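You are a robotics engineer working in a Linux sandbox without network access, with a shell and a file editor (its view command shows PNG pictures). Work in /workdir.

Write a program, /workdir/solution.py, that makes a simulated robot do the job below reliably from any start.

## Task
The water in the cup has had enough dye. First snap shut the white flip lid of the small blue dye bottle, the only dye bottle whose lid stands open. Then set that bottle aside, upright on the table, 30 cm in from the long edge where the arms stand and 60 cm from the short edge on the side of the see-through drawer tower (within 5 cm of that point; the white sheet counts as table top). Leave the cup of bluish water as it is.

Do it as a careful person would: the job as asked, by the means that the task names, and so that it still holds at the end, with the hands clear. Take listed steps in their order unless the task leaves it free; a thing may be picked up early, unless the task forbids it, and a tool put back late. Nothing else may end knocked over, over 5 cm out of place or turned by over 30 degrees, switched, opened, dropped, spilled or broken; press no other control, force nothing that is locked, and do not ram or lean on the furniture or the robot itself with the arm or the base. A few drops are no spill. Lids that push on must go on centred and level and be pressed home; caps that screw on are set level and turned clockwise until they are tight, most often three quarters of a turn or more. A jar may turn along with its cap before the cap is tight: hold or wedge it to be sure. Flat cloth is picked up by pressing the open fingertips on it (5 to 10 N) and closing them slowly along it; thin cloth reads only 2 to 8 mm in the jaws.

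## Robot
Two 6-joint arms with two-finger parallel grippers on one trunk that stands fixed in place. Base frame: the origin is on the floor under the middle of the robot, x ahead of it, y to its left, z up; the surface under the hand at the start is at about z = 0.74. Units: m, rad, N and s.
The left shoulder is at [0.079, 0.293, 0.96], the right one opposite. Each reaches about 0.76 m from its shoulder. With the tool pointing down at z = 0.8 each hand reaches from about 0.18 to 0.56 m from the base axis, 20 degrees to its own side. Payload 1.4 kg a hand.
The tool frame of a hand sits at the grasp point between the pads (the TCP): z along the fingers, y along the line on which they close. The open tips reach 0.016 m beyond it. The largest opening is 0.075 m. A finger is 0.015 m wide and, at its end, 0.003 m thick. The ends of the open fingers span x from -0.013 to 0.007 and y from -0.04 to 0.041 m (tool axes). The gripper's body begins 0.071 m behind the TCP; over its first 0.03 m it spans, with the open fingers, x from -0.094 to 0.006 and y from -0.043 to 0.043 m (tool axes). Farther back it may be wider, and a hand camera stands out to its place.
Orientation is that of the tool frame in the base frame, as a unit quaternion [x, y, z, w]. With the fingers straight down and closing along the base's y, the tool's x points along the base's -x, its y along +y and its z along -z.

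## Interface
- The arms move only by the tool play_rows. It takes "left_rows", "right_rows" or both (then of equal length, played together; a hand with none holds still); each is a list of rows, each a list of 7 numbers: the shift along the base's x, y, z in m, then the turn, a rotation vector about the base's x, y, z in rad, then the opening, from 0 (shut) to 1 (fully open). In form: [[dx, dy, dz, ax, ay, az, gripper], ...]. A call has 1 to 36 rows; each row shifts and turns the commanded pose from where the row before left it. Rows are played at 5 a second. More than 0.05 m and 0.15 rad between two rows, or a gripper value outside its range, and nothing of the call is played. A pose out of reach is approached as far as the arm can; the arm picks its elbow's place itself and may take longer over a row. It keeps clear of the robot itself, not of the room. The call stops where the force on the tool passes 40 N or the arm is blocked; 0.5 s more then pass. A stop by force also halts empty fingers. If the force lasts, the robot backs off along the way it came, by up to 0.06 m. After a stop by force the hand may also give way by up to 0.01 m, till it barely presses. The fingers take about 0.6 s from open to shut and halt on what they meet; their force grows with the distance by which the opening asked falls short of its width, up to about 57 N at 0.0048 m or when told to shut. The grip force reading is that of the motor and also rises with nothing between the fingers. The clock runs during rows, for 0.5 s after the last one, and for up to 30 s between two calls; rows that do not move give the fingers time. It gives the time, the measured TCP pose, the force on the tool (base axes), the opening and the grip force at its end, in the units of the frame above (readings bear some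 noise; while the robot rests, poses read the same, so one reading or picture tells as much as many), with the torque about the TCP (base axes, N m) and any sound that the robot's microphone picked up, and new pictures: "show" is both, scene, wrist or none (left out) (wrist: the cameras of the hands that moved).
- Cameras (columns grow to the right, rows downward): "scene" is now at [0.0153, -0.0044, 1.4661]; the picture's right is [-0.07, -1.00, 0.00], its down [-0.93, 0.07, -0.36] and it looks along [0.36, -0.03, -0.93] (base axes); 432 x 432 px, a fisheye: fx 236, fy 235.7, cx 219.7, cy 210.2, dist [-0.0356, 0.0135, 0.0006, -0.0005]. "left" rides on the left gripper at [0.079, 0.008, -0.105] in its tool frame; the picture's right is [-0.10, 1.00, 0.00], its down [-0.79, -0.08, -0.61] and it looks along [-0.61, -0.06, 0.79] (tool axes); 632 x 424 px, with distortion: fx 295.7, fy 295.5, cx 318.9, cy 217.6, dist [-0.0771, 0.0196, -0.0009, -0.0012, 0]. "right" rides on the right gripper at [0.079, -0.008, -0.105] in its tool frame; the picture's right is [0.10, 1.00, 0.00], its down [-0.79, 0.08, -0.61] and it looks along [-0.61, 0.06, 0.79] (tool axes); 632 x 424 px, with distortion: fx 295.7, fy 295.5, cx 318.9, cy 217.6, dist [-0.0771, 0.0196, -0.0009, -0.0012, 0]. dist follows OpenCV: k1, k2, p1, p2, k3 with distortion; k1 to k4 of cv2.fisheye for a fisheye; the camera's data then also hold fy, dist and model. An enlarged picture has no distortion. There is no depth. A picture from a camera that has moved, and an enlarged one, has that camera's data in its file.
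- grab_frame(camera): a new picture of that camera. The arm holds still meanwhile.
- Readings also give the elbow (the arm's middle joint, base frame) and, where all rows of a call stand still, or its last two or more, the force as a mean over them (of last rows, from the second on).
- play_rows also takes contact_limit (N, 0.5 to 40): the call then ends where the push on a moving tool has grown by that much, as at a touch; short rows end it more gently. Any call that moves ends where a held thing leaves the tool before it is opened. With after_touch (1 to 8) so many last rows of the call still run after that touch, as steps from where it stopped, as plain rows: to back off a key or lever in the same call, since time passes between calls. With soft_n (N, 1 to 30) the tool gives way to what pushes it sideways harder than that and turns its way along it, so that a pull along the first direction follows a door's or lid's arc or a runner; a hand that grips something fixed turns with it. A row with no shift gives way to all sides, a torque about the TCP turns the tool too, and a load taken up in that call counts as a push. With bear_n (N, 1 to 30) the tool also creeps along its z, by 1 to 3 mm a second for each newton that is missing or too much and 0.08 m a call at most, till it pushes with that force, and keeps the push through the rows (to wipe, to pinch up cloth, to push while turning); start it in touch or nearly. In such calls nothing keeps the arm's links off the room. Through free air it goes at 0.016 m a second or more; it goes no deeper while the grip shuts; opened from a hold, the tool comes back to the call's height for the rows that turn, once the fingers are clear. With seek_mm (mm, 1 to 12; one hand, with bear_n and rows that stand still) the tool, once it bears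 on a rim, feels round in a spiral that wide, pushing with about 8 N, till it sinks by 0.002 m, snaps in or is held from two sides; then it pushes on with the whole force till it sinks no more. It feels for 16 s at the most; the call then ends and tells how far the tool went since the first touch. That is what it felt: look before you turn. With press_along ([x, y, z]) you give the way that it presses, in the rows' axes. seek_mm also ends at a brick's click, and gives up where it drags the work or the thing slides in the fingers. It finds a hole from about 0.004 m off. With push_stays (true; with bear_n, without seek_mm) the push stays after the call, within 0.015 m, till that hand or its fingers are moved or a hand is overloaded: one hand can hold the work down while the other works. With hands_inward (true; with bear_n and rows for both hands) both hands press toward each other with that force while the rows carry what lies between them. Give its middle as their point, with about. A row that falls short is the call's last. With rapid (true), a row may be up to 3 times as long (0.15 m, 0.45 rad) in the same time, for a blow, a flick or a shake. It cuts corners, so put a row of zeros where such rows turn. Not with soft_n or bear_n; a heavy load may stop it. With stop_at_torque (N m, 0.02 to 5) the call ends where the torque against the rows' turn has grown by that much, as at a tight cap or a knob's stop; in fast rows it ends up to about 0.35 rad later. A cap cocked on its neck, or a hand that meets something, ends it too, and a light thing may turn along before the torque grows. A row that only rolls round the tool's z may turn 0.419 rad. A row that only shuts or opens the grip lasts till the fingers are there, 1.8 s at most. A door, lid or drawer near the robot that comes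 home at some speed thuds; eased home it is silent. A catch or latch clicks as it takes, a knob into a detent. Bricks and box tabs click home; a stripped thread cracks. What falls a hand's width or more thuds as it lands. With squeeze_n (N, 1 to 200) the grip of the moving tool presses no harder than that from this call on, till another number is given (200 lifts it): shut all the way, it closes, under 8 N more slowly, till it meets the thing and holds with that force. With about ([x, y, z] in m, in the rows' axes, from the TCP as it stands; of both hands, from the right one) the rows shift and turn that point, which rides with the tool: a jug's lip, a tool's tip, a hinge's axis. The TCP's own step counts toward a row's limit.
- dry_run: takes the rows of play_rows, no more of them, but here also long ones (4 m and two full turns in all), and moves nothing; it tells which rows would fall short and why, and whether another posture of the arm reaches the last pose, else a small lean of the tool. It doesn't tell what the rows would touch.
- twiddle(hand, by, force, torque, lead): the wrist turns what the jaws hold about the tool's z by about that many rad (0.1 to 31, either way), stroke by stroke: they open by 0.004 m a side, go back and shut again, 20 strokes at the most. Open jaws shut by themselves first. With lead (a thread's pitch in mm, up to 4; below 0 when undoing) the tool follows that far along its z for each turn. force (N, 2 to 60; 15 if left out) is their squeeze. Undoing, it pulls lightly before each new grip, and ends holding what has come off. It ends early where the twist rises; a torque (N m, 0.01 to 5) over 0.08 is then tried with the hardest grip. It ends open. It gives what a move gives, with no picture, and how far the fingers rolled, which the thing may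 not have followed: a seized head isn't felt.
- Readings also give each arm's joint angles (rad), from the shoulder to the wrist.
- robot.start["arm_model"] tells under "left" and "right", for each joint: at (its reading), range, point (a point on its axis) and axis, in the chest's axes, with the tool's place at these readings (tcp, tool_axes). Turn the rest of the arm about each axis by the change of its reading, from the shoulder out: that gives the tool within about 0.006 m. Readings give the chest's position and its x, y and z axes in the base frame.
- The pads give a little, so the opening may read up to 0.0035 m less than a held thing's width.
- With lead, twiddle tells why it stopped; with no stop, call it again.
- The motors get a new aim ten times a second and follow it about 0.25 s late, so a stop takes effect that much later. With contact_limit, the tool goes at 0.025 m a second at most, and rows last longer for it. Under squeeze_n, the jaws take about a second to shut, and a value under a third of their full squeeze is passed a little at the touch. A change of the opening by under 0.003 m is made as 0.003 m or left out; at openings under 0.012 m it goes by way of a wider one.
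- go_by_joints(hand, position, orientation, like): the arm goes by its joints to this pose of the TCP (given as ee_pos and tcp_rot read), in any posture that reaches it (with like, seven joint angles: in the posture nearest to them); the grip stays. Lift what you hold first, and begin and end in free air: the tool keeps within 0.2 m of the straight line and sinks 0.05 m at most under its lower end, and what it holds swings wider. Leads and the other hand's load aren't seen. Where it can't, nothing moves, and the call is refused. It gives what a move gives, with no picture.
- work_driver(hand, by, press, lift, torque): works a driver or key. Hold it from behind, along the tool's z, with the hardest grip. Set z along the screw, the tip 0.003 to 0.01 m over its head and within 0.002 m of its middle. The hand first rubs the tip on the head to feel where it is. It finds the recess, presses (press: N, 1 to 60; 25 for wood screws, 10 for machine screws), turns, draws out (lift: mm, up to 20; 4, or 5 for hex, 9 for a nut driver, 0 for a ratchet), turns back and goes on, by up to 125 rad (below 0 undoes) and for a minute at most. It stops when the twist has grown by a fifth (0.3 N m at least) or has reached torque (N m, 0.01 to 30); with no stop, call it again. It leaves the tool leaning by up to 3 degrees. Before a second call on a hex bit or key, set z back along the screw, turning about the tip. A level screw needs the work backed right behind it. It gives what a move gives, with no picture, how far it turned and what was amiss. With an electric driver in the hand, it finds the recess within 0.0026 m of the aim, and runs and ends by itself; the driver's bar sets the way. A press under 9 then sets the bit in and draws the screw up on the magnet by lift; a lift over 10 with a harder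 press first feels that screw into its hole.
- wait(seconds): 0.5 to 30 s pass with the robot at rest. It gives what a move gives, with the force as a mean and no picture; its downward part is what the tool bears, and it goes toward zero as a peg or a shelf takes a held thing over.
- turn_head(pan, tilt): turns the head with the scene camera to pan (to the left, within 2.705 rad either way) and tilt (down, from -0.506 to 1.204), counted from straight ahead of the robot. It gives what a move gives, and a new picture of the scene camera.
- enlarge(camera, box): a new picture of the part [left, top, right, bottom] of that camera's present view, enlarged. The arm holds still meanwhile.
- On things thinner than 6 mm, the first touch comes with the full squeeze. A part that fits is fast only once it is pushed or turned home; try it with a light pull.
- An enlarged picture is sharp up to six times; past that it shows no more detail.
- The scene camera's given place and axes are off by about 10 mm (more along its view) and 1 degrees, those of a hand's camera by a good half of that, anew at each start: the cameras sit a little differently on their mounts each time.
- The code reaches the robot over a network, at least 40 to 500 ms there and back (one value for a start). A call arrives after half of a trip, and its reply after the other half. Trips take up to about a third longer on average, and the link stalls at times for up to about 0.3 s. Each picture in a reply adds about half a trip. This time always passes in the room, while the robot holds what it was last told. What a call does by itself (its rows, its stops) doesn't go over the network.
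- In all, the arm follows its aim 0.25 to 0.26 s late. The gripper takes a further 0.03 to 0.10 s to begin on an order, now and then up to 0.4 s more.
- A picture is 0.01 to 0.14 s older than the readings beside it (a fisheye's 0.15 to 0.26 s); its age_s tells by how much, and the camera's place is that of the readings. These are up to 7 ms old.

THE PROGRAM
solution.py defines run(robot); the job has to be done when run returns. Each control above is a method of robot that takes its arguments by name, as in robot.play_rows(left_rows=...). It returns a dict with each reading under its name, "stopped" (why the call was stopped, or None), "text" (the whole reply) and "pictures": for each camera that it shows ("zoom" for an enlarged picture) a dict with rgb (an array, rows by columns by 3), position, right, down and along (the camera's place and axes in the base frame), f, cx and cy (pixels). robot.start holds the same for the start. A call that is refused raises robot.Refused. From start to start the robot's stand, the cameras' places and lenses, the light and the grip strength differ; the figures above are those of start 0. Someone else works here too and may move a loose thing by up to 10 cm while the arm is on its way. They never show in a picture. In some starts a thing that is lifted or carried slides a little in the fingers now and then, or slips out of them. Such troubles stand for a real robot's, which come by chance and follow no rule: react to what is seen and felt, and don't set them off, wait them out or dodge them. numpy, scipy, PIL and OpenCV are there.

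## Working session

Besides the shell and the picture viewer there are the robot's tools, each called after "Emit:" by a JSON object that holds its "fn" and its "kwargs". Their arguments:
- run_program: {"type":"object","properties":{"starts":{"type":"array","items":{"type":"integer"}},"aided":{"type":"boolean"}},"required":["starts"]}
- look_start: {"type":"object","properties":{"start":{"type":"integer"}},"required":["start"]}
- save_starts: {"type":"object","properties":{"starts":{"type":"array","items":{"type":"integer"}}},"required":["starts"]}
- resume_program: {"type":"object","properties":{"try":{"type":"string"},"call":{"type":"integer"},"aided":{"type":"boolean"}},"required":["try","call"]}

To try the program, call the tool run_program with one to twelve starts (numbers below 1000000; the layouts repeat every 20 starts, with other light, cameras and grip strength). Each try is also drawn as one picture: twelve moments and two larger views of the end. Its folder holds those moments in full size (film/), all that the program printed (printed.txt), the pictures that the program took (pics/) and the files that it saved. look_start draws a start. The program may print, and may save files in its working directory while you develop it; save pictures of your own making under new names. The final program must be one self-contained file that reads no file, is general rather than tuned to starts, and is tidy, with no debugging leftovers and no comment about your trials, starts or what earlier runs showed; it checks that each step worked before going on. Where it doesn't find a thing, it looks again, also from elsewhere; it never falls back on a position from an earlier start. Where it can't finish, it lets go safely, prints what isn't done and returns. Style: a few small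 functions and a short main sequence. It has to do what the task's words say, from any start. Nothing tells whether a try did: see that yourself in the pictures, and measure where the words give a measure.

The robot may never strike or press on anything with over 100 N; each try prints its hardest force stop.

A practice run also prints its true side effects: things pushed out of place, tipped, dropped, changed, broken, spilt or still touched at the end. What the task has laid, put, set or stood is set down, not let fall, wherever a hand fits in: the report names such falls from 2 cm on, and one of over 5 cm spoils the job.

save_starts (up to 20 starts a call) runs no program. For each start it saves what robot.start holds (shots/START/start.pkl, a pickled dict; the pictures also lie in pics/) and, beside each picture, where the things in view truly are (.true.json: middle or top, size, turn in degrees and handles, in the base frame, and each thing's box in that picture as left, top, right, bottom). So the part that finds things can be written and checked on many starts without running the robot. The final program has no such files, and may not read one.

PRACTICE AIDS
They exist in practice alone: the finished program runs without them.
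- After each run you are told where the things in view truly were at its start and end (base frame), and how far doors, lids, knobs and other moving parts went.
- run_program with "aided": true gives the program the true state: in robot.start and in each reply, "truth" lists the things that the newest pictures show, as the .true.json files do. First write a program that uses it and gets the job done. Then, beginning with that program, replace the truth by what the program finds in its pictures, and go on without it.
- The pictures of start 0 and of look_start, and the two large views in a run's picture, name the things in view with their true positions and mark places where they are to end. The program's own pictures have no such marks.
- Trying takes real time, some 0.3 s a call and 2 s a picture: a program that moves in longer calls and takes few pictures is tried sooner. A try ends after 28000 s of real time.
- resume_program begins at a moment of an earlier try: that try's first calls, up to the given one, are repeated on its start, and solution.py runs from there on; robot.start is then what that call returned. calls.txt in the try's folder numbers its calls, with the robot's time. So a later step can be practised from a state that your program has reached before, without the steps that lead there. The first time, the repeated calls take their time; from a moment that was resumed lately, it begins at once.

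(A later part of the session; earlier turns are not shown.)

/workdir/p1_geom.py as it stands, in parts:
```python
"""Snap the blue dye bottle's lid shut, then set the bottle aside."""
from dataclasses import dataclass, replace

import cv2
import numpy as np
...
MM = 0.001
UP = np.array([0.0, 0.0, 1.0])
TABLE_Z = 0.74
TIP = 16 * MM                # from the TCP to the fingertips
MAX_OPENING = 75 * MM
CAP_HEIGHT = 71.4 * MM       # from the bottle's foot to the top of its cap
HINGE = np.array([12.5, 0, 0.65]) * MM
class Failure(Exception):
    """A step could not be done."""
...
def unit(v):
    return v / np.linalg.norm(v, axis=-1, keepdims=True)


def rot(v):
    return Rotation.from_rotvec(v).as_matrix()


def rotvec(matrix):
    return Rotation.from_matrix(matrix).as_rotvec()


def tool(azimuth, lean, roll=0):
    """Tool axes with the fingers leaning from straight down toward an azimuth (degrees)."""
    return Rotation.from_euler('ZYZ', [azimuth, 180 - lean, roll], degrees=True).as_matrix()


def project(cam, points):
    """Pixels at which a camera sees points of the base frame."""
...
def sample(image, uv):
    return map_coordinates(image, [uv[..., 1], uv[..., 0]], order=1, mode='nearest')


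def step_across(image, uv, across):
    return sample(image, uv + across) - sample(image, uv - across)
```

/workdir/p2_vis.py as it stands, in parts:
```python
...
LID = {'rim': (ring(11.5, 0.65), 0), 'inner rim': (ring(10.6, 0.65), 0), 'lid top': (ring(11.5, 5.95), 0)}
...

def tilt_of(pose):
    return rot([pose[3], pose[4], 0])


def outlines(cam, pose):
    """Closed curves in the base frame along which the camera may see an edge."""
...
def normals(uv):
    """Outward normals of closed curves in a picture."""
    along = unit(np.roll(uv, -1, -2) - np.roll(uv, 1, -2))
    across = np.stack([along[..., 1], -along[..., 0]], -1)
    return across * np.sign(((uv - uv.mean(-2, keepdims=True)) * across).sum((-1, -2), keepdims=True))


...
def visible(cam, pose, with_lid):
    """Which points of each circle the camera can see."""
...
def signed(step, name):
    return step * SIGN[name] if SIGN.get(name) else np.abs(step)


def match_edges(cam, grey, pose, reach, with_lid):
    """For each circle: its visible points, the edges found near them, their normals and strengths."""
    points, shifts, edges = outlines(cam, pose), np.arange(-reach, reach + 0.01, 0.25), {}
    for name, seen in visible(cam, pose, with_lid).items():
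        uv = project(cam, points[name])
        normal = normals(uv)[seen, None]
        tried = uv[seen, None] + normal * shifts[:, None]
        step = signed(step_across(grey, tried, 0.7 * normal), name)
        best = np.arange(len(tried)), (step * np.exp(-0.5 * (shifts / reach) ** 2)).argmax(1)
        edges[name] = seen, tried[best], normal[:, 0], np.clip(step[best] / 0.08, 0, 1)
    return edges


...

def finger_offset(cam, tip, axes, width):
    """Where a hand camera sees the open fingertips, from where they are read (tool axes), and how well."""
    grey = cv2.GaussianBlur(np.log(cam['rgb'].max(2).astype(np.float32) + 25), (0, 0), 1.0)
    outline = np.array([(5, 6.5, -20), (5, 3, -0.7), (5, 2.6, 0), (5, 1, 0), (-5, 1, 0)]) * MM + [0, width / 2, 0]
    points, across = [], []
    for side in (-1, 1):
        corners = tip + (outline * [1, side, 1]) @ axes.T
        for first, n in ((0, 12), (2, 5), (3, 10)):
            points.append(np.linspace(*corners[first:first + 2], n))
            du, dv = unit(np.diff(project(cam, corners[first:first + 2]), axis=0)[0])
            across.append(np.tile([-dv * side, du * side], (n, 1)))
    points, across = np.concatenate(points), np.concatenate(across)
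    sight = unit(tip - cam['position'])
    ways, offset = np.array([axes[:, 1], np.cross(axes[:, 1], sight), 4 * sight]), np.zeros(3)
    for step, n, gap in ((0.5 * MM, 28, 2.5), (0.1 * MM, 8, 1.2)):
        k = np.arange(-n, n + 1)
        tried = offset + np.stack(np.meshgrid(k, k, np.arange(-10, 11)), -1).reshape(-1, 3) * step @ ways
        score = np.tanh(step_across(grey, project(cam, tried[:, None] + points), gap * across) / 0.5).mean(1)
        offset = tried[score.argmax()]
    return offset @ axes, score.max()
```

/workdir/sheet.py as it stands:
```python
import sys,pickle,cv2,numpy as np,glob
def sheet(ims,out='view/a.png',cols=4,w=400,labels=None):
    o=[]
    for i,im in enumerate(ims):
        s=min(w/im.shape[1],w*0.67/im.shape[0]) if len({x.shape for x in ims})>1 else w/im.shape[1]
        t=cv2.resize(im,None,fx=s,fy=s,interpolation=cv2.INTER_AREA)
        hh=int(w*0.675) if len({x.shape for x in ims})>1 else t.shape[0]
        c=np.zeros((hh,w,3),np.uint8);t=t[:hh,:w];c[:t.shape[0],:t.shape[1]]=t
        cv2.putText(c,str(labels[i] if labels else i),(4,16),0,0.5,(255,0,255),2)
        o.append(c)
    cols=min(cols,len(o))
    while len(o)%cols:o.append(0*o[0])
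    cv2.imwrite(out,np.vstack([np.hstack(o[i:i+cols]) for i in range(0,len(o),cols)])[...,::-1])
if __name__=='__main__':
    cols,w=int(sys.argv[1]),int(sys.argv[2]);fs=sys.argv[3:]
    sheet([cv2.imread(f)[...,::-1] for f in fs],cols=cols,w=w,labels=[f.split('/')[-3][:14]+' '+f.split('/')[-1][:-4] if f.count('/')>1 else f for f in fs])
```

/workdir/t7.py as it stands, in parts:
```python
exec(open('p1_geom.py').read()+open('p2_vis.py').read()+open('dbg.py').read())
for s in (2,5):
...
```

View /workdir/view/a.png

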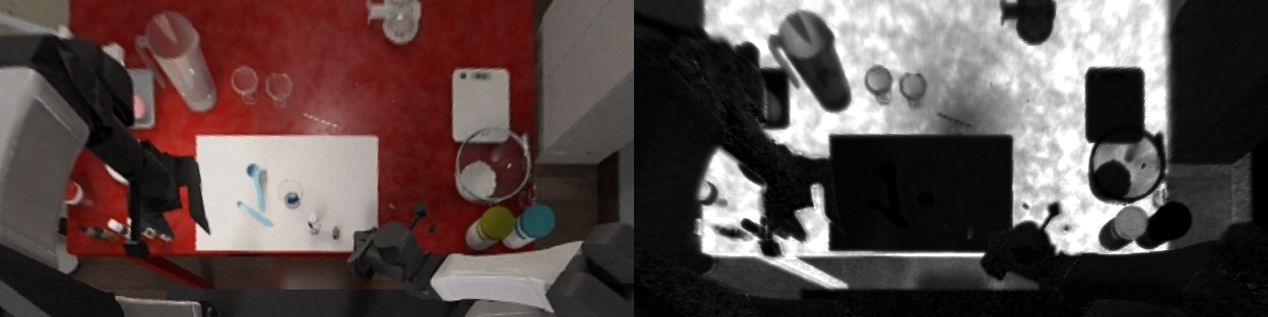

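```bash
cd /workdir && python3 - <<'E'
s=open('p2_vis.py').read()
a=s.index('def match_edges(');b=s.index('def finger_offset')
s=s[:a]+'''def match_edges(cam, pose, reach, with_lid):
    """For each outline: its visible points, the edges found near them, their normals and strengths."""
    points, shifts, edges = outlines(cam, pose), np.arange(-reach, reach + 0.01, 0.25), {}
    for name, seen in visible(cam, pose, with_lid).items():
        uv = project(cam, points[name])
        normal = normals(uv)[seen, None]
        tried = uv[seen, None] + normal * shifts[:, None]
        step = signed(step_across(cam['grey'], tried, 0.7 * normal), name)
        best = np.arange(len(tried)), (step * np.exp(-0.5 * (shifts / reach) ** 2)).argmax(1)
        edges[name] = seen, tried[best], normal[:, 0], np.clip(step[best] / 0.08, 0, 1)
    return edges


def misfit(cam, pose, edges):
    points = outlines(cam, pose)
    return np.concatenate([((project(cam, points[name][seen]) - found) * normal).sum(1)
                           for name, (seen, found, normal, _) in edges.items()])


def fit(cam, guess, reaches, with_lid, slack=ANY_WAY):
    """Pull the outlines onto the picture's edges. Gives the pose and how well each point lies on one."""
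    change = np.zeros(7)
    for reach in reaches:
        edges = match_edges(cam, guess + change * slack, reach, with_lid)
        weight = np.concatenate([edge[3] for edge in edges.values()])
        change = least_squares(lambda c: np.r_[misfit(cam, guess + c * slack, edges) * weight, 0.3 * c],
                               change + 1e-3, loss='cauchy', f_scale=reach / 4, max_nfev=20).x
    pose = guess + change * slack
    edges = match_edges(cam, pose, 3, with_lid)
    weight = np.concatenate([edge[3] for edge in edges.values()])
    return pose, weight * (np.abs(misfit(cam, pose, edges)) < 0.8)


def pixels_per_mm(cam, pose):
    return cam['f'] * MM / np.linalg.norm(pose[:3] - cam['position'])


def shift_scores(cam, pose, slopes, cell, size, with_lid):
    """How well the outlines lie on edges, for each shift in the picture by whole cells."""
    points, scores = outlines(cam, pose), []
    for name, seen in visible(cam, pose, with_lid).items():
        uv = project(cam, points[name])
        for place, normal in zip(((uv[seen][::2] + 0.5) / cell - 0.5).tolist(), normals(uv)[seen][::2].tolist()):
            step = sum(cv2.getRectSubPix(slope, (size, size), place) * n for slope, n in zip(slopes, normal))
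            scores.append(np.tanh(signed(step, name) / 0.15))
    return np.mean(scores, axis=0)


def candidates(cam, guesses, radius, with_lid, count):
    """Poses within a radius of the guesses, across the line of sight, that suit the picture best."""
    cell, half = 0.7 * pixels_per_mm(cam, guesses[0]), int(radius / MM / 0.7)
    small = cv2.resize(cv2.GaussianBlur(cam['grey'], (0, 0), 0.35 * cell), None, fx=1 / cell, fy=1 / cell)
    slopes = [np.pad(2 * slope[1:-1, 1:-1], 1) for slope in np.gradient(small)[::-1]]
    scores = np.array([shift_scores(cam, pose, slopes, cell, 2 * half + 1, with_lid) for pose in guesses])
    for _ in range(count):
        i, v, u = np.unravel_index(scores.argmax(), scores.shape)
        scores[:, max(v - 6, 0):v + 7, max(u - 6, 0):u + 7] = -1
        depth = (guesses[i][:3] - cam['position']) @ cam['along']
        shift = ((u - half) * cam['right'] + (v - half) * cam['down']) * cell * depth / cam['f']
        yield np.r_[guesses[i][:3] + shift, guesses[i][3:]]


def locate(cam, guess, radius, with_lid, slack=ANY_WAY):
    """The bottle's pose near a guess, and the share of its outline that was found."""
    sight = np.r_[unit(guess[:3] - cam['position']), np.zeros(4)]
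    guesses = [guess + sight * radius * k for k in ((0, -0.3, 0.3, -0.6, 0.6) if slack[2] else (0,))]
    reaches = [max(2, mm * pixels_per_mm(cam, guess)) for mm in (2, 1.2, 0.7, 0.5)]
    fits = [fit(cam, pose, reaches, with_lid, slack) for pose in candidates(cam, guesses, radius, with_lid, 5)]
    pose, hits = max(fits, key=lambda found: np.sum(found[1] - 0.3))
    return pose, hits.mean()


def locate_lid(cam, pose, azimuths):
    """The pose with the lid angle, and the hinge azimuth out of those given, that suit the picture best."""
    angles = np.radians(np.arange(0, 170, 5))
    rims = np.array([LID['rim'][0], LID['lid top'][0]])[:, ::2]
    points = np.einsum('aij,cnj->acni', rot(angles[:, None] * [0, 1, 0]), rims - HINGE) + HINGE
    points = np.einsum('zij,acnj->zacni', tilt_of(pose) @ rot(azimuths[:, None] * UP), points) + pose[:3]
    uv, to_eye, middle = project(cam, points), cam['position'] - points, points.mean(-2, keepdims=True)
    seen = (((middle - middle[:, :, ::-1]) * to_eye).sum(-1) > 0) | (((points - middle) * to_eye).sum(-1) > 0)
    score = (np.tanh(np.abs(step_across(cam['grey'], uv, normals(uv))) / 0.15) * seen).sum((2, 3)) / seen.sum((2, 3))
    i, j = np.unravel_index(score.argmax(), score.shape)
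    return fit(cam, np.r_[pose[:5], azimuths[i], angles[j]], [3, 2, 2], True)[0]


def has_blue_stripe(cam, pose):
    points, seen = outlines(cam, pose), visible(cam, pose, True)['stripe top']
    blueness = []
    for share in (0.5, 2.5):
        uv = project(cam, points['stripe foot'] + share * (points['stripe top'] - points['stripe foot']))[seen]
        red, green, blue = (sample(cam['rgb'][..., channel].astype(float), uv) + 10 for channel in range(3))
        blueness.append(np.median(np.log(blue / np.maximum(red, green))))
    dprint('blueness', np.round(blueness, 2))  # dbg
    return blueness[0] - blueness[1] > 0.15


'''+s[b:]
s=s.replace('''

def tilt_of(pose):''','''# How far a fit may change each part of a pose.
ANY_WAY = np.array([30 * MM] * 3 + [0.04] * 2 + [0.3] * 2)
SIDEWAYS = ANY_WAY * [1, 1, 0, 0, 0, 1, 0]


def tilt_of(pose):''')
s+='''# ---------------------------------------------------------------- seeing the table

def goal_on_table(cam, height):
    """The goal, measured from the red table's near edge and from its right end, where the drawer tower stands."""
    colour = np.log(cam['rgb'].astype(np.float32) + 8)
    redness = colour[..., 0] - colour[..., 1:].mean(2)
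    ahead, leftward = np.arange(0, 1.2, 3 * MM), np.arange(-1.1, 1.1, 3 * MM)
    grid = np.stack([*np.meshgrid(ahead, leftward, indexing='ij'), np.full((len(ahead), len(leftward)), height)], -1)
    level = 0.6 * np.percentile(sample(redness, project(cam, grid)), 90)
    found = []
    for turn in rot(np.radians(np.arange(-15, 15.1, 0.5))[:, None] * UP):
        red = sample(redness, project(cam, grid @ turn.T)) > level
        rows, columns = red.mean(1), red.mean(0)
        near, right = np.argmax(rows > 0.3 * rows.max()), np.argmax(columns > 0.2 * columns.max())
        found.append((rows[near:near + 3].mean() - rows[near - 3:near].sum() / 3, turn, near, right))
    sharpness, turn, near, right = max(found, key=lambda entry: entry[0])
    dprint('table', round(level, 2), round(sharpness, 2), np.degrees(rotvec(turn)[2]).round(1), ahead[near].round(3), leftward[right].round(3))  # dbg
    if sharpness < 0.1 or near == 0 or right == 0:
        raise Failure("the table's edges were not found")
    return turn @ [ahead[near] + FROM_LONG_EDGE, leftward[right] + FROM_SHORT_EDGE, height]


'''
open('p2_vis.py','w').write(s)
s=open('p1_geom.py').read()
s=s.replace("from dataclasses import dataclass, replace\n\n","")
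s=s.replace("MAX_OPENING = 75 * MM\n","FROM_LONG_EDGE, FROM_SHORT_EDGE = 0.30, 0.60\n")
open('p1_geom.py','w').write(s)
E
cat > p3_hand.py <<'E'
# ---------------------------------------------------------------- the robot

def zoom(robot, camera, view, point, half_height):
    """An enlarged picture round a point; half_height is in pixels of the plain view."""
    size = np.array(view['rgb'].shape[1::-1])
    half = size / size[1] * min(half_height, size[1] / 2 - 1)
    middle = np.clip(project(view, point), half, size - half)
    box = [int(edge) for edge in (*(middle - half), *(middle + half))]
    cam = dict(robot.enlarge(camera=camera, box=box)['pictures']['zoom'])
    cam['grey'] = cv2.GaussianBlur(np.log(cam['rgb'][..., :2].mean(2).astype(np.float32) + 25), (0, 0), 0.8)
    return cam


class Hand:
    """One arm. Places are those of the fingertips, as this arm reads them."""

    def __init__(self, robot, side):
        self.robot, self.side, self.reply = robot, side, robot.start
        self.home = np.array([0.24, 0.3 if side == 'left' else -0.24, 0.97])
        self.aim = self.tip, self.axes
        self.opening = 1.0
        self.clicked = False
        self.mount = np.zeros(3)    # error of the camera's given place, in tool axes

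    def read(self, name):
        return np.array(self.reply[f'{self.side}_{name}'])

    @property
    def axes(self):
        return Rotation.from_quat(self.read('tcp_rot')).as_matrix()

    @property
    def tip(self):
        return self.read('ee_pos') + TIP * self.axes[:, 2]

    def rows(self, tip, axes, step):
        old_tip, old_axes = self.aim
        shift = tip - old_tip - TIP * (axes[:, 2] - old_axes[:, 2])
        turn = rotvec(axes @ old_axes.T)
        n = int(np.clip(np.ceil(max(np.linalg.norm(shift) / step, np.linalg.norm(turn) / 0.12)), 1, 34))
        moving, still = [*(shift / n).tolist(), *(turn / n).tolist(), self.opening], [0] * 6 + [self.opening]
        return {self.side + '_rows': [moving] * n + [still] * 2}

    def move(self, tip, axes=None, step=30 * MM, **options):
        axes = self.aim[1] if axes is None else axes
        self.reply = self.robot.play_rows(**self.rows(tip, axes, step), **options)
        heard(self)  # dbg
        self.clicked |= 'click' in str(self.reply.get('heard'))
        fell_short = self.reply['stopped'] or 'out of reach' in self.reply['text']
        self.aim = (self.tip, self.axes) if fell_short else (tip, axes)
        if self.reply['stopped']:
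            raise Failure(f"the {self.side} hand was stopped: {self.reply['stopped']}")

    def settle(self, tip, axes=None, step=10 * MM, within=1.5 * MM):
        """Move, then make up for what the soft joints fall short."""
        self.move(tip, axes, step)
        for _ in range(4):
            if within < np.linalg.norm(tip - self.tip) < 25 * MM:
                self.move(self.aim[0] + 0.8 * (tip - self.tip), step=step)
        if np.linalg.norm(tip - self.tip) > 8 * MM:
            raise Failure(f'the {self.side} hand does not get to its place')

    def grip(self, opening):
        self.opening = opening
        self.move(self.aim[0], squeeze_n=15)

    def take(self, width):
        self.grip(0)
        if abs(self.read('grip_width') - width) > 4 * MM:
            raise Failure(f'the {self.side} hand did not get hold of the bottle')

    def park(self):
        self.move(self.home, tool(0, 0))

    def picture(self, point, half_height):
        """An enlarged picture of what lies within half_height of a point."""
        self.frame = self.robot.grab_frame(camera=self.side)  # dbg
        view = self.frame['pictures'][self.side]
        cam = zoom(self.robot, self.side, view, point, half_height * view['f'] / np.linalg.norm(point - view['position']))
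        cam['position'] = cam['position'] - self.axes @ self.mount
        return cam

    def calibrate(self, places):
        """Find the open fingertips in the hand's own picture, against the table."""
        found = []
        for place in places:
            self.move(np.array(place), tool(0, 0))
            found.append(finger_offset(self.picture(self.tip, 36 * MM), self.tip, self.axes, self.read('grip_width')))
            dprint('calib', self.side, (found[-1][0] * 1000).round(1), round(found[-1][1], 2))  # dbg
            if found[-1][1] > 0.5:
                break
        self.mount = max(found, key=lambda entry: entry[1])[0]

    def look(self, guess, radius=15 * MM, with_lid=True, slack=ANY_WAY):
        """The bottle's pose as this hand reads places."""
        self.cam = self.picture(guess[:3] - 25 * MM * UP, 45 * MM + radius)
        pose, share = locate(self.cam, guess, radius, with_lid, slack)
        note(self, self.cam, guess, pose, share, radius, with_lid, slack)  # dbg
        if share < 0.4:
            raise Failure(f'the {self.side} hand does not see the bottle where it was')
        return pose

    def beside(self, pose, offset):
        """Where to send the tips to stand at an offset from the cap's top (mm; x toward the hinge, z up)."""
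        return self.tip + tilt_of(pose).T @ (pose[:3] - self.tip) + rot(UP * pose[5]) @ np.array(offset) * MM


def turned(pose, azimuth, lean, roll=0):
    """Tool axes whose azimuth is counted from the bottle's hinge."""
    return tilt_of(pose) @ rot(UP * pose[5]) @ tool(azimuth, lean, roll)


def standing(pose):
    """The pose upright on the table."""
    return np.r_[pose[:2], TABLE_Z + CAP_HEIGHT, 0, 0, pose[5:]]


E
cat > p4_job.py <<'E'
# ---------------------------------------------------------------- the steps
HOLDING, CLOSING = (180, -22), (205, 52, -90)
LID_PATH = [(24, 0, -2), (20, 0, 15), (10, 0, 16), (0, 0, 14), (-3, 0, 10)]
CARRY_LEAN, CARRY_HEIGHT = 36, 20 * MM


def survey(robot, near, lid_shut):
    """Search the table with the head camera. Gives the bottle's pose and the way from it to the goal."""
    tiles = [np.array([x, y]) for x in np.arange(0.35, 0.7, 0.15) for y in np.arange(-0.3, 0.5, 0.15)]
    for pan in (0, -0.3):
        view = robot.turn_head(pan=pan, tilt=1.2)['pictures']['scene']
        for place in [near[:2], *sorted(tiles, key=lambda tile: np.linalg.norm(tile - near[:2]))]:
            guess = standing(np.r_[place, np.zeros(5)])
            cam = zoom(robot, 'scene', view, guess[:3] - 25 * MM * UP, 38)
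            pose, share = locate(cam, guess, 0.09, lid_shut)
            if share > 0.5 and not lid_shut:
                pose = locate_lid(cam, pose, np.radians(np.arange(0, 360, 4)))
            note(None, cam, guess, pose, share, 0.09, lid_shut, ANY_WAY, view)  # dbg
            if share > 0.5 and has_blue_stripe(cam, pose):
                return standing(pose), (goal_on_table(view, pose[2] - CAP_HEIGHT) - pose[:3]) * [1, 1, 0]
    raise Failure('the blue dye bottle was not found')


def hold_cap(hand, pose):
    """Take the cap from above, with the fingers leaning away from the lid's path."""
    hand.move(hand.beside(pose, (-25, -75, 35)), turned(pose, *HOLDING))
    pose = hand.look(pose, 40 * MM)
    hand.settle(hand.beside(pose, (0, 0, 28)), turned(pose, *HOLDING))
    for _ in range(3):
        pose = hand.look(pose, slack=SIDEWAYS)
        place = hand.beside(pose, (0, 0, -9))
        if np.linalg.norm(place - hand.tip) < 3 * MM:
            break
        hand.settle(place)
    hand.take(23 * MM)


def push_lid(hand, pose):
    """Swing the lid of the held bottle over with the shut fingertips and press it till it clicks."""
    hand.clicked = False
    hand.move(hand.beside(pose, (80, 20, 25)))
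    pose = hand.look(pose, 40 * MM, with_lid=False)
    for offset in ((55, 0, 0), (47, 0, -6)):
        hand.settle(hand.beside(pose, offset), turned(pose, *CLOSING))
        pose = hand.look(pose, with_lid=False)
    for offset in LID_PATH:
        hand.settle(hand.beside(pose, offset), step=4 * MM, within=2.5 * MM)
    for _ in range(10):
        if not hand.clicked:
            hand.move(hand.aim[0] - 2 * MM * UP)
    hand.move(hand.beside(pose, (5, 0, 30)), step=10 * MM)
    hand.move(hand.beside(pose, (55, 0, 20)))
    pose = hand.look(pose, with_lid=False)
    pose = locate_lid(hand.cam, pose, pose[5:6])
    dprint('lid', np.degrees(pose[5:]).round(1), hand.clicked)  # dbg
    return hand.clicked or pose[6] < np.radians(5)


def shut_lid(robot, left, right, near):
    pose, _ = survey(robot, near, False)
    near[:] = pose[:2]
    hold_cap(left, pose)
    right.opening = 0
    right.move(right.beside(pose, (110, 60, 60)), turned(pose, *CLOSING))
    if not any(push_lid(right, pose) for _ in range(3)):
        raise Failure('the lid does not click shut')
    right.move(right.beside(pose, (110, 60, 60)))


def take_body(hand, pose, axes):
    """Take the standing bottle by its label. Gives its pose as the hand reads it."""
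    def place(back):
        return hand.beside(pose, (0, 0, -40)) + axes[:, 2] * (8 * MM - back)

    hand.move(place(0.13), axes)
    pose = hand.look(pose, 40 * MM)
    hand.settle(place(0.06), tilt_of(pose) @ axes)
    for _ in range(3):
        pose = hand.look(pose)
        if np.linalg.norm(place(0) - hand.tip) < 4 * MM:
            break
        hand.settle(place(0))
    hand.take(31 * MM)
    return pose


def carry(hand, pose, way):
    """Take the bottle along a level way and stand it there."""
    middle = pose[:3] + way / 2
    axes = tool(np.degrees(np.arctan2(middle[1] + 0.3, middle[0] - 0.06)), CARRY_LEAN)
    pose = take_body(hand, pose, axes)
    held = hand.look(pose)
    start = hand.tip
    hand.settle(start + CARRY_HEIGHT * UP, within=3 * MM)
    hand.settle(start + CARRY_HEIGHT * UP + way, step=15 * MM, within=3 * MM)
    held[:3] += hand.tip - start
    held = hand.look(held, 25 * MM)
    floor = hand.tip[2] - (held[2] - pose[2])
    hand.move(np.r_[hand.aim[0][:2], floor + 3 * MM], step=4 * MM)
    for _ in range(6):
        if hand.tip[2] > floor - 1.5 * MM:
            hand.move(hand.aim[0] - 3 * MM * UP)
    dprint('down', ((hand.tip[2] - floor) * 1000).round(1), ((hand.aim[0] - hand.tip) * 1000).round(1))  # dbg


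def set_aside(robot, left, right, near):
    for _ in range(3):
        pose, way = survey(robot, near, True)
        near[:] = pose[:2] + way[:2]
        dprint('way', (way * 1000).round())  # dbg
        if np.linalg.norm(way) < 25 * MM:
            return
        carry(right, pose, way)
        withdraw(right)
    raise Failure('the bottle does not stand at its place')


def withdraw(hand):
    """Let go, draw the fingers back and up, and park."""
    if np.linalg.norm(hand.tip - hand.home) < 30 * MM:
        return
    hand.grip(1)
    hand.move(hand.tip - 0.04 * hand.axes[:, 2] + 0.025 * UP, step=10 * MM)
    hand.move(np.r_[(2 * hand.tip[:2] + hand.home[:2]) / 3, TABLE_Z + 0.16])
    hand.park()


def attempt(step, robot, left, right, near):
    """Do a step, starting it afresh where it goes wrong."""
    for _ in range(4):
        try:
            step(robot, left, right, near)
            return True
        except (Failure, robot.Refused) as trouble:
            print(trouble)
        finally:
            withdraw(right)
            withdraw(left)
    return False


def run(robot):
    left, right = Hand(robot, 'left'), Hand(robot, 'right')
    left.calibrate([left.home, (0.3, 0.25, 0.93)])
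    right.calibrate([(0.36, -0.08, 0.93), (0.4, -0.15, 0.93)])
    left.park()
    right.park()
    near = np.array([0.38, 0.0])
    if not attempt(shut_lid, robot, left, right, near):
        print('Not done: the lid is not shut and the bottle is not set aside.')
    elif not attempt(set_aside, robot, left, right, near):
        print('Not done: the lid is shut, but the bottle is not set aside.')
E
cat > dbg.py <<'E'
import pickle
np.set_printoptions(precision=4,suppress=True,linewidth=200)
DBG=[]
def dprint(*a):
    DBG.append(' '.join(str(x) for x in a));open('dbg.txt','a').write(DBG[-1]+'\n')
def draw(cam,x,with_lid=True,s=2):
    im=cv2.resize(cam['rgb'],None,fx=s,fy=s,interpolation=cv2.INTER_CUBIC);vis=visible(cam,x,with_lid);pts=outlines(cam,x)
    for k in vis:
        for u,v in project(cam,pts[k])[vis[k]]: cv2.circle(im,(int(round((u+.5)*s-.5)),int(round((v+.5)*s-.5))),1,(255,0,0),-1)
    u,v=(project(cam,x[:3]-tilt_of(x)[:,2]*0.025)*s).astype(int);r=int(0.055*cam['f']/np.linalg.norm(x[:3]-cam['position'])*s)
    return cv2.warpAffine(im,np.array([[200/r,0,200-u*200/r],[0,200/r,200-v*200/r]]),(400,400),flags=cv2.INTER_AREA)
def thing(r,name):
    for t in r.get('truth') or []:
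        if t['name']==name:return t
def state(r):
    l=thing(r,'blue dye lid');b=thing(r,'blue dye bottle');c=thing(r,'plastic cup')
    return (l and l.get('now'),b and (b['centre'],b['tilt'],b['yaw']),c and c['centre'][:2]) if b else ''
LOG=[]
def note(hand,cam,guess,pose,share,radius,with_lid,slack,view=None):
    n=len(LOG);LOG.append(n)
    e=dict(side=hand.side if hand else 'scene',pic={k:v for k,v in cam.items() if k!='grey'},view=view,guess=guess,pose=pose,share=share,radius=radius,with_lid=with_lid,slack=slack,truth=hand and hand.frame.get('truth'),tip=hand and hand.tip,axes=hand and hand.axes)
    cv2.imwrite(f'fit{n:03d}.jpg',draw(cam,pose,with_lid or not hand)[...,::-1])
    pickle.dump(e,open(f'look{n:03d}.pkl','wb'))
    dprint(n,e['side'],((hand.tip-pose[:3])@tilt_of(pose)@rot(UP*pose[5])*1000).round(1) if hand else '','at',(pose[:3]*1000).round(),np.degrees(pose[3:]).round(),round(share,2),state(hand.frame) if hand else '')
KEYS=set()
def heard(h):
    if not KEYS: KEYS.update(h.reply)
    new={k:v for k,v in h.reply.items() if k not in KEYS and 'allow' not in k}
    if new or h.reply['stopped']: dprint('  >>',h.side,h.reply['time'],new,h.reply['stopped'])
E
cat > build.sh <<'E'
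cat p1_geom.py p2_vis.py p3_hand.py dbg.py p4_job.py > solution.py
E
sh build.sh
cat > lib.py <<'E'
exec(open('p1_geom.py').read()+open('p2_vis.py').read()+open('p3_hand.py').read()+open('dbg.py').read()+open('p4_job.py').read())
import time,glob
from sheet import sheet
dprint=print
def prep(c):
    c=dict(c);c['grey']=cv2.GaussianBlur(np.log(c['rgb'][..., :2].mean(2).astype(np.float32) + 25), (0, 0), 0.8);return c
def load(f):
    e=pickle.load(open(f,'rb'));e['pic']=prep(e['pic']);return e
E
cat > t4.py <<'E'
exec(open('lib.py').read())
for f in [f'runs/007_start{s}' for s in range(0,8)]:
  for e in pickle.load(open(f+'/log.pkl','rb')):
    if e['name'] not in('scene',): continue
    b=[t for t in e['truth'] or [] if t['name']=='blue dye bottle']
    if b: C=np.array([*b[0]['centre'][:2],0.812])
    t=time.time();cam=prep(e['pic'])
    x,q=locate(cam,np.array([*(C+[0.05,-0.04,0]),0,0,0,0]),0.09,False)
    x=locate_lid(cam,x,np.radians(np.arange(0,360,4)))
    print(f[5:],round(q,2),((x[:3]-C)*1000).round(),np.degrees(x[3:]).round(),round(time.time()-t,1),end=' ');has_blue_stripe(cam,x)
for f in sorted(glob.glob('runs/013_start5/look*.pkl')):
    e=load(f);t=time.time();g=e['guess']
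    x,q=locate(e['pic'],g,0.09 if e['side']=='scene' else 0.03,f[-7:-4] not in('000','005','006','007'))
    print(f[-7:-4],round(q,2),round(e['share'],2),((x-e['pose'])[:3]*1000).round(1),np.degrees(x[3:]).round(),round(time.time()-t,1))
for i in (0,1):
    t=time.time();print(goal_on_table(pickle.load(open(f'runs/013_start5/scene{i}.pkl','rb')),0.713),time.time()-t)
E
python3 t4.py
```

```text
007_start0 0.49 [ 8. -3.  4.] [ -0.  -2. 209. 148.] 1.1 blueness [-0.05 -0.05]
007_start1 0.72 [6. 8. 2.] [  0.   0. 208. 149.] 1.0 blueness [ 0.09 -0.07]
007_start2 0.72 [ 2. -1. -8.] [ -0.  -0. 208. 151.] 1.3 blueness [ 0.17 -0.03]
007_start3 0.5 [ -1. -13.   6.] [  0.  -3. 208. 144.] 1.2 blueness [-0.06 -0.06]
007_start4 0.73 [-1. -9.  6.] [ -1.   0. 208. 150.] 1.2 blueness [ 0.14 -0.04]
007_start5 0.55 [  0.  -2. -29.] [  0.   1. 209. 150.] 1.1 blueness [ 0.13 -0.11]
007_start6 0.51 [ 13. -22.   9.] [ -1.  -3. 209. 148.] 1.0 blueness [-0.02 -0.02]
007_start7 0.5 [  1.   6. -15.] [  3.  -2. 209. 146.] 1.0 blueness [-0.05 -0.07]
000 0.74 0.71 [ 1.9  0.4 -3.4] [-0.  1. -4.  0.] 0.9
001 0.56 0.56 [ 0.   0.  -0.3] [  2.  -0. 203. 149.] 0.7
002 0.44 0.47 [-0.1 -0.1  0.7] [ -1.   2. 204. 152.] 0.8
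003 0.47 0.48 [ 0.6  0.2 -2.6] [  1.   3. 203. 154.] 0.8
004 0.55 0.55 [-0.1 -0.   0.2] [  1.  -1. 205. 200.] 0.9
005 0.67 0.67 [ 0.   0.3 -0.1] [  5.  -3. 211. 149.] 0.8
006 0.61 0.63 [-0.2  0.4 -0.1] [  5.  -3. 211. 149.] 1.1
007 0.6 0.61 [-0.1  0.   0. ] [  5.  -3. 207. 151.] 0.9
008 0.64 0.65 [-0.1 -0.3  0.2] [  4.  -1. 202.   4.] 1.1
009 0.67 0.64 [-0.  -0.1  0. ] [ -0.   0. 193.   4.] 1.0
010 0.68 0.72 [-1.2 -1.3  1.3] [ -0.   1. 225.   3.] 1.2
011 0.65 0.67 [ 0.1  0.1 -0. ] [ -1.   2. 250.   4.] 1.7
012 0.64 0.66 [-0. -0. -0.] [ -0.  -0. 267.   1.] 1.0
013 0.65 0.63 [ 0.  0. -0.] [ -1.   1. 226.   3.] 2.2
014 0.68 0.68 [-0.   0.1 -0. ] [ -2.   2. 229.   2.] 0.9
015 0.67 0.68 [-0.9 -0.5  0.3] [ -0.   1. 229.   1.] 1.4
016 0.65 0.48 [-21.6 -26.7 -28.4] [ -1.   1. 235.   5.] 1.3
017 0.68 0.47 [ 15.6  -0.3 -20.9] [-0.  1. 33.  2.] 1.0
table 0.8 0.4 -0.5 0.288 -0.611
[ 0.5879 -0.0161  0.713 ] 2.0646955966949463
table 0.79 0.28 0.5 0.294 -0.629
[ 0.5942 -0.0238  0.713 ] 2.054979085922241
```

```bash
cd /workdir && python3 - <<'E'
s=open('p2_vis.py').read()
s=s.replace('''    pose, hits = max(fits, key=lambda found: np.sum(found[1] - 0.3))
    return pose, hits.mean()
''','''    pose, _ = max(fits, key=merit)
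    nod = np.r_[0, 0, 0, unit(np.cross(sight[:3], UP))[:2], 0, 0] * (slack > 0)
    fits += [fit(cam, pose + nod * angle, [3, 2, 2], with_lid, slack) for angle in (-0.05, -0.025, 0.025, 0.05)]
    pose, hits = max(fits, key=merit)
    return pose, hits.mean()
''')
s=s.replace('''def locate(cam''','''def merit(found):
    return np.sum(found[1] - 0.3)


def locate(cam''')
s=s.replace("blueness[1] > 0.15","blueness[1] > 0.06")
open('p2_vis.py','w').write(s)
E
python3 t4.py | cut -c1-110
```

```text
007_start0 0.68 [ 7. -3.  5.] [ -1.   1. 208. 153.] 1.3 blueness [ 0.08 -0.05]
007_start1 0.72 [6. 8. 2.] [  0.   0. 208. 149.] 1.6 blueness [ 0.09 -0.07]
007_start2 0.72 [ 2. -1. -8.] [ -0.  -0. 208. 151.] 1.6 blueness [ 0.17 -0.03]
007_start3 0.7 [  1. -12.   3.] [ -1.   0. 207. 152.] 1.6 blueness [ 0.12 -0.06]
007_start4 0.73 [-1. -9.  6.] [ -1.   0. 208. 150.] 1.9 blueness [ 0.14 -0.04]
007_start5 0.7 [ -1.  -3. -27.] [ -0.   1. 208. 149.] 1.5 blueness [ 0.14 -0.11]
007_start6 0.74 [ 14. -22.   8.] [ -1.   0. 208. 153.] 1.8 blueness [ 0.16 -0.02]
007_start7 0.72 [ -1.   6. -11.] [  1.   1. 208. 150.] 1.7 blueness [ 0.17 -0.07]
000 0.74 0.71 [ 2.4  0.5 -4.4] [-0.  1. -3.  0.] 1.4
001 0.56 0.56 [ 0.   0.  -0.3] [  2.  -0. 203. 149.] 1.4
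002 0.49 0.47 [-0.   0.   0.4] [ -2.   3. 204. 154.] 1.6
003 0.49 0.48 [ 0.5  0.2 -2.4] [  2.   3. 203. 153.] 1.6
004 0.56 0.55 [-0.  -0.   0.1] [  2.  -1. 205. 200.] 1.7
005 0.69 0.67 [-0.   0.1 -0. ] [  5.  -3. 209. 149.] 1.6
006 0.61 0.63 [-0.1  0.5 -0.2] [  5.  -3. 206. 149.] 1.6
007 0.6 0.61 [-0.1  0.   0. ] [  5.  -3. 208. 151.] 1.6
008 0.66 0.65 [-0.1 -0.4  0.2] [  4.  -1. 199.   4.] 1.4
009 0.66 0.64 [-0.  -0.1  0. ] [ -0.   0. 183.   4.] 1.2
010 0.72 0.72 [-0.6 -0.6  0.6] [ -0.   1. 212.   3.] 1.3
011 0.67 0.67 [-0.4 -0.4  0.3] [ -1.   1. 268.   4.] 1.2
012 0.65 0.66 [-0. -0.  0.] [ -0.  -0. 269.   1.] 1.3
013 0.67 0.63 [ 0.4  0.3 -0.1] [ -1.   1. 215.   3.] 1.7
014 0.69 0.68 [ 0.5  0.5 -0.2] [ -2.   2. 220.   3.] 1.5
015 0.69 0.68 [ 0.3  0.2 -0.2] [ -1.   1. 220.   3.] 1.8
016 0.68 0.48 [-21.5 -26.6 -28.4] [ -1.   1. 249.   5.] 1.8
017 0.68 0.47 [ 15.6  -0.3 -20.9] [-0.  1. 33.  2.] 1.8
table 0.8 0.4 -0.5 0.288 -0.611
[ 0.5879 -0.0161  0.713 ] 2.210770606994629
table 0.79 0.28 0.5 0.294 -0.629
[ 0.5942 -0.0238  0.713 ] 1.8691074848175049
```

```bash
cd /workdir && sh build.sh
```

```text
(no output)
```

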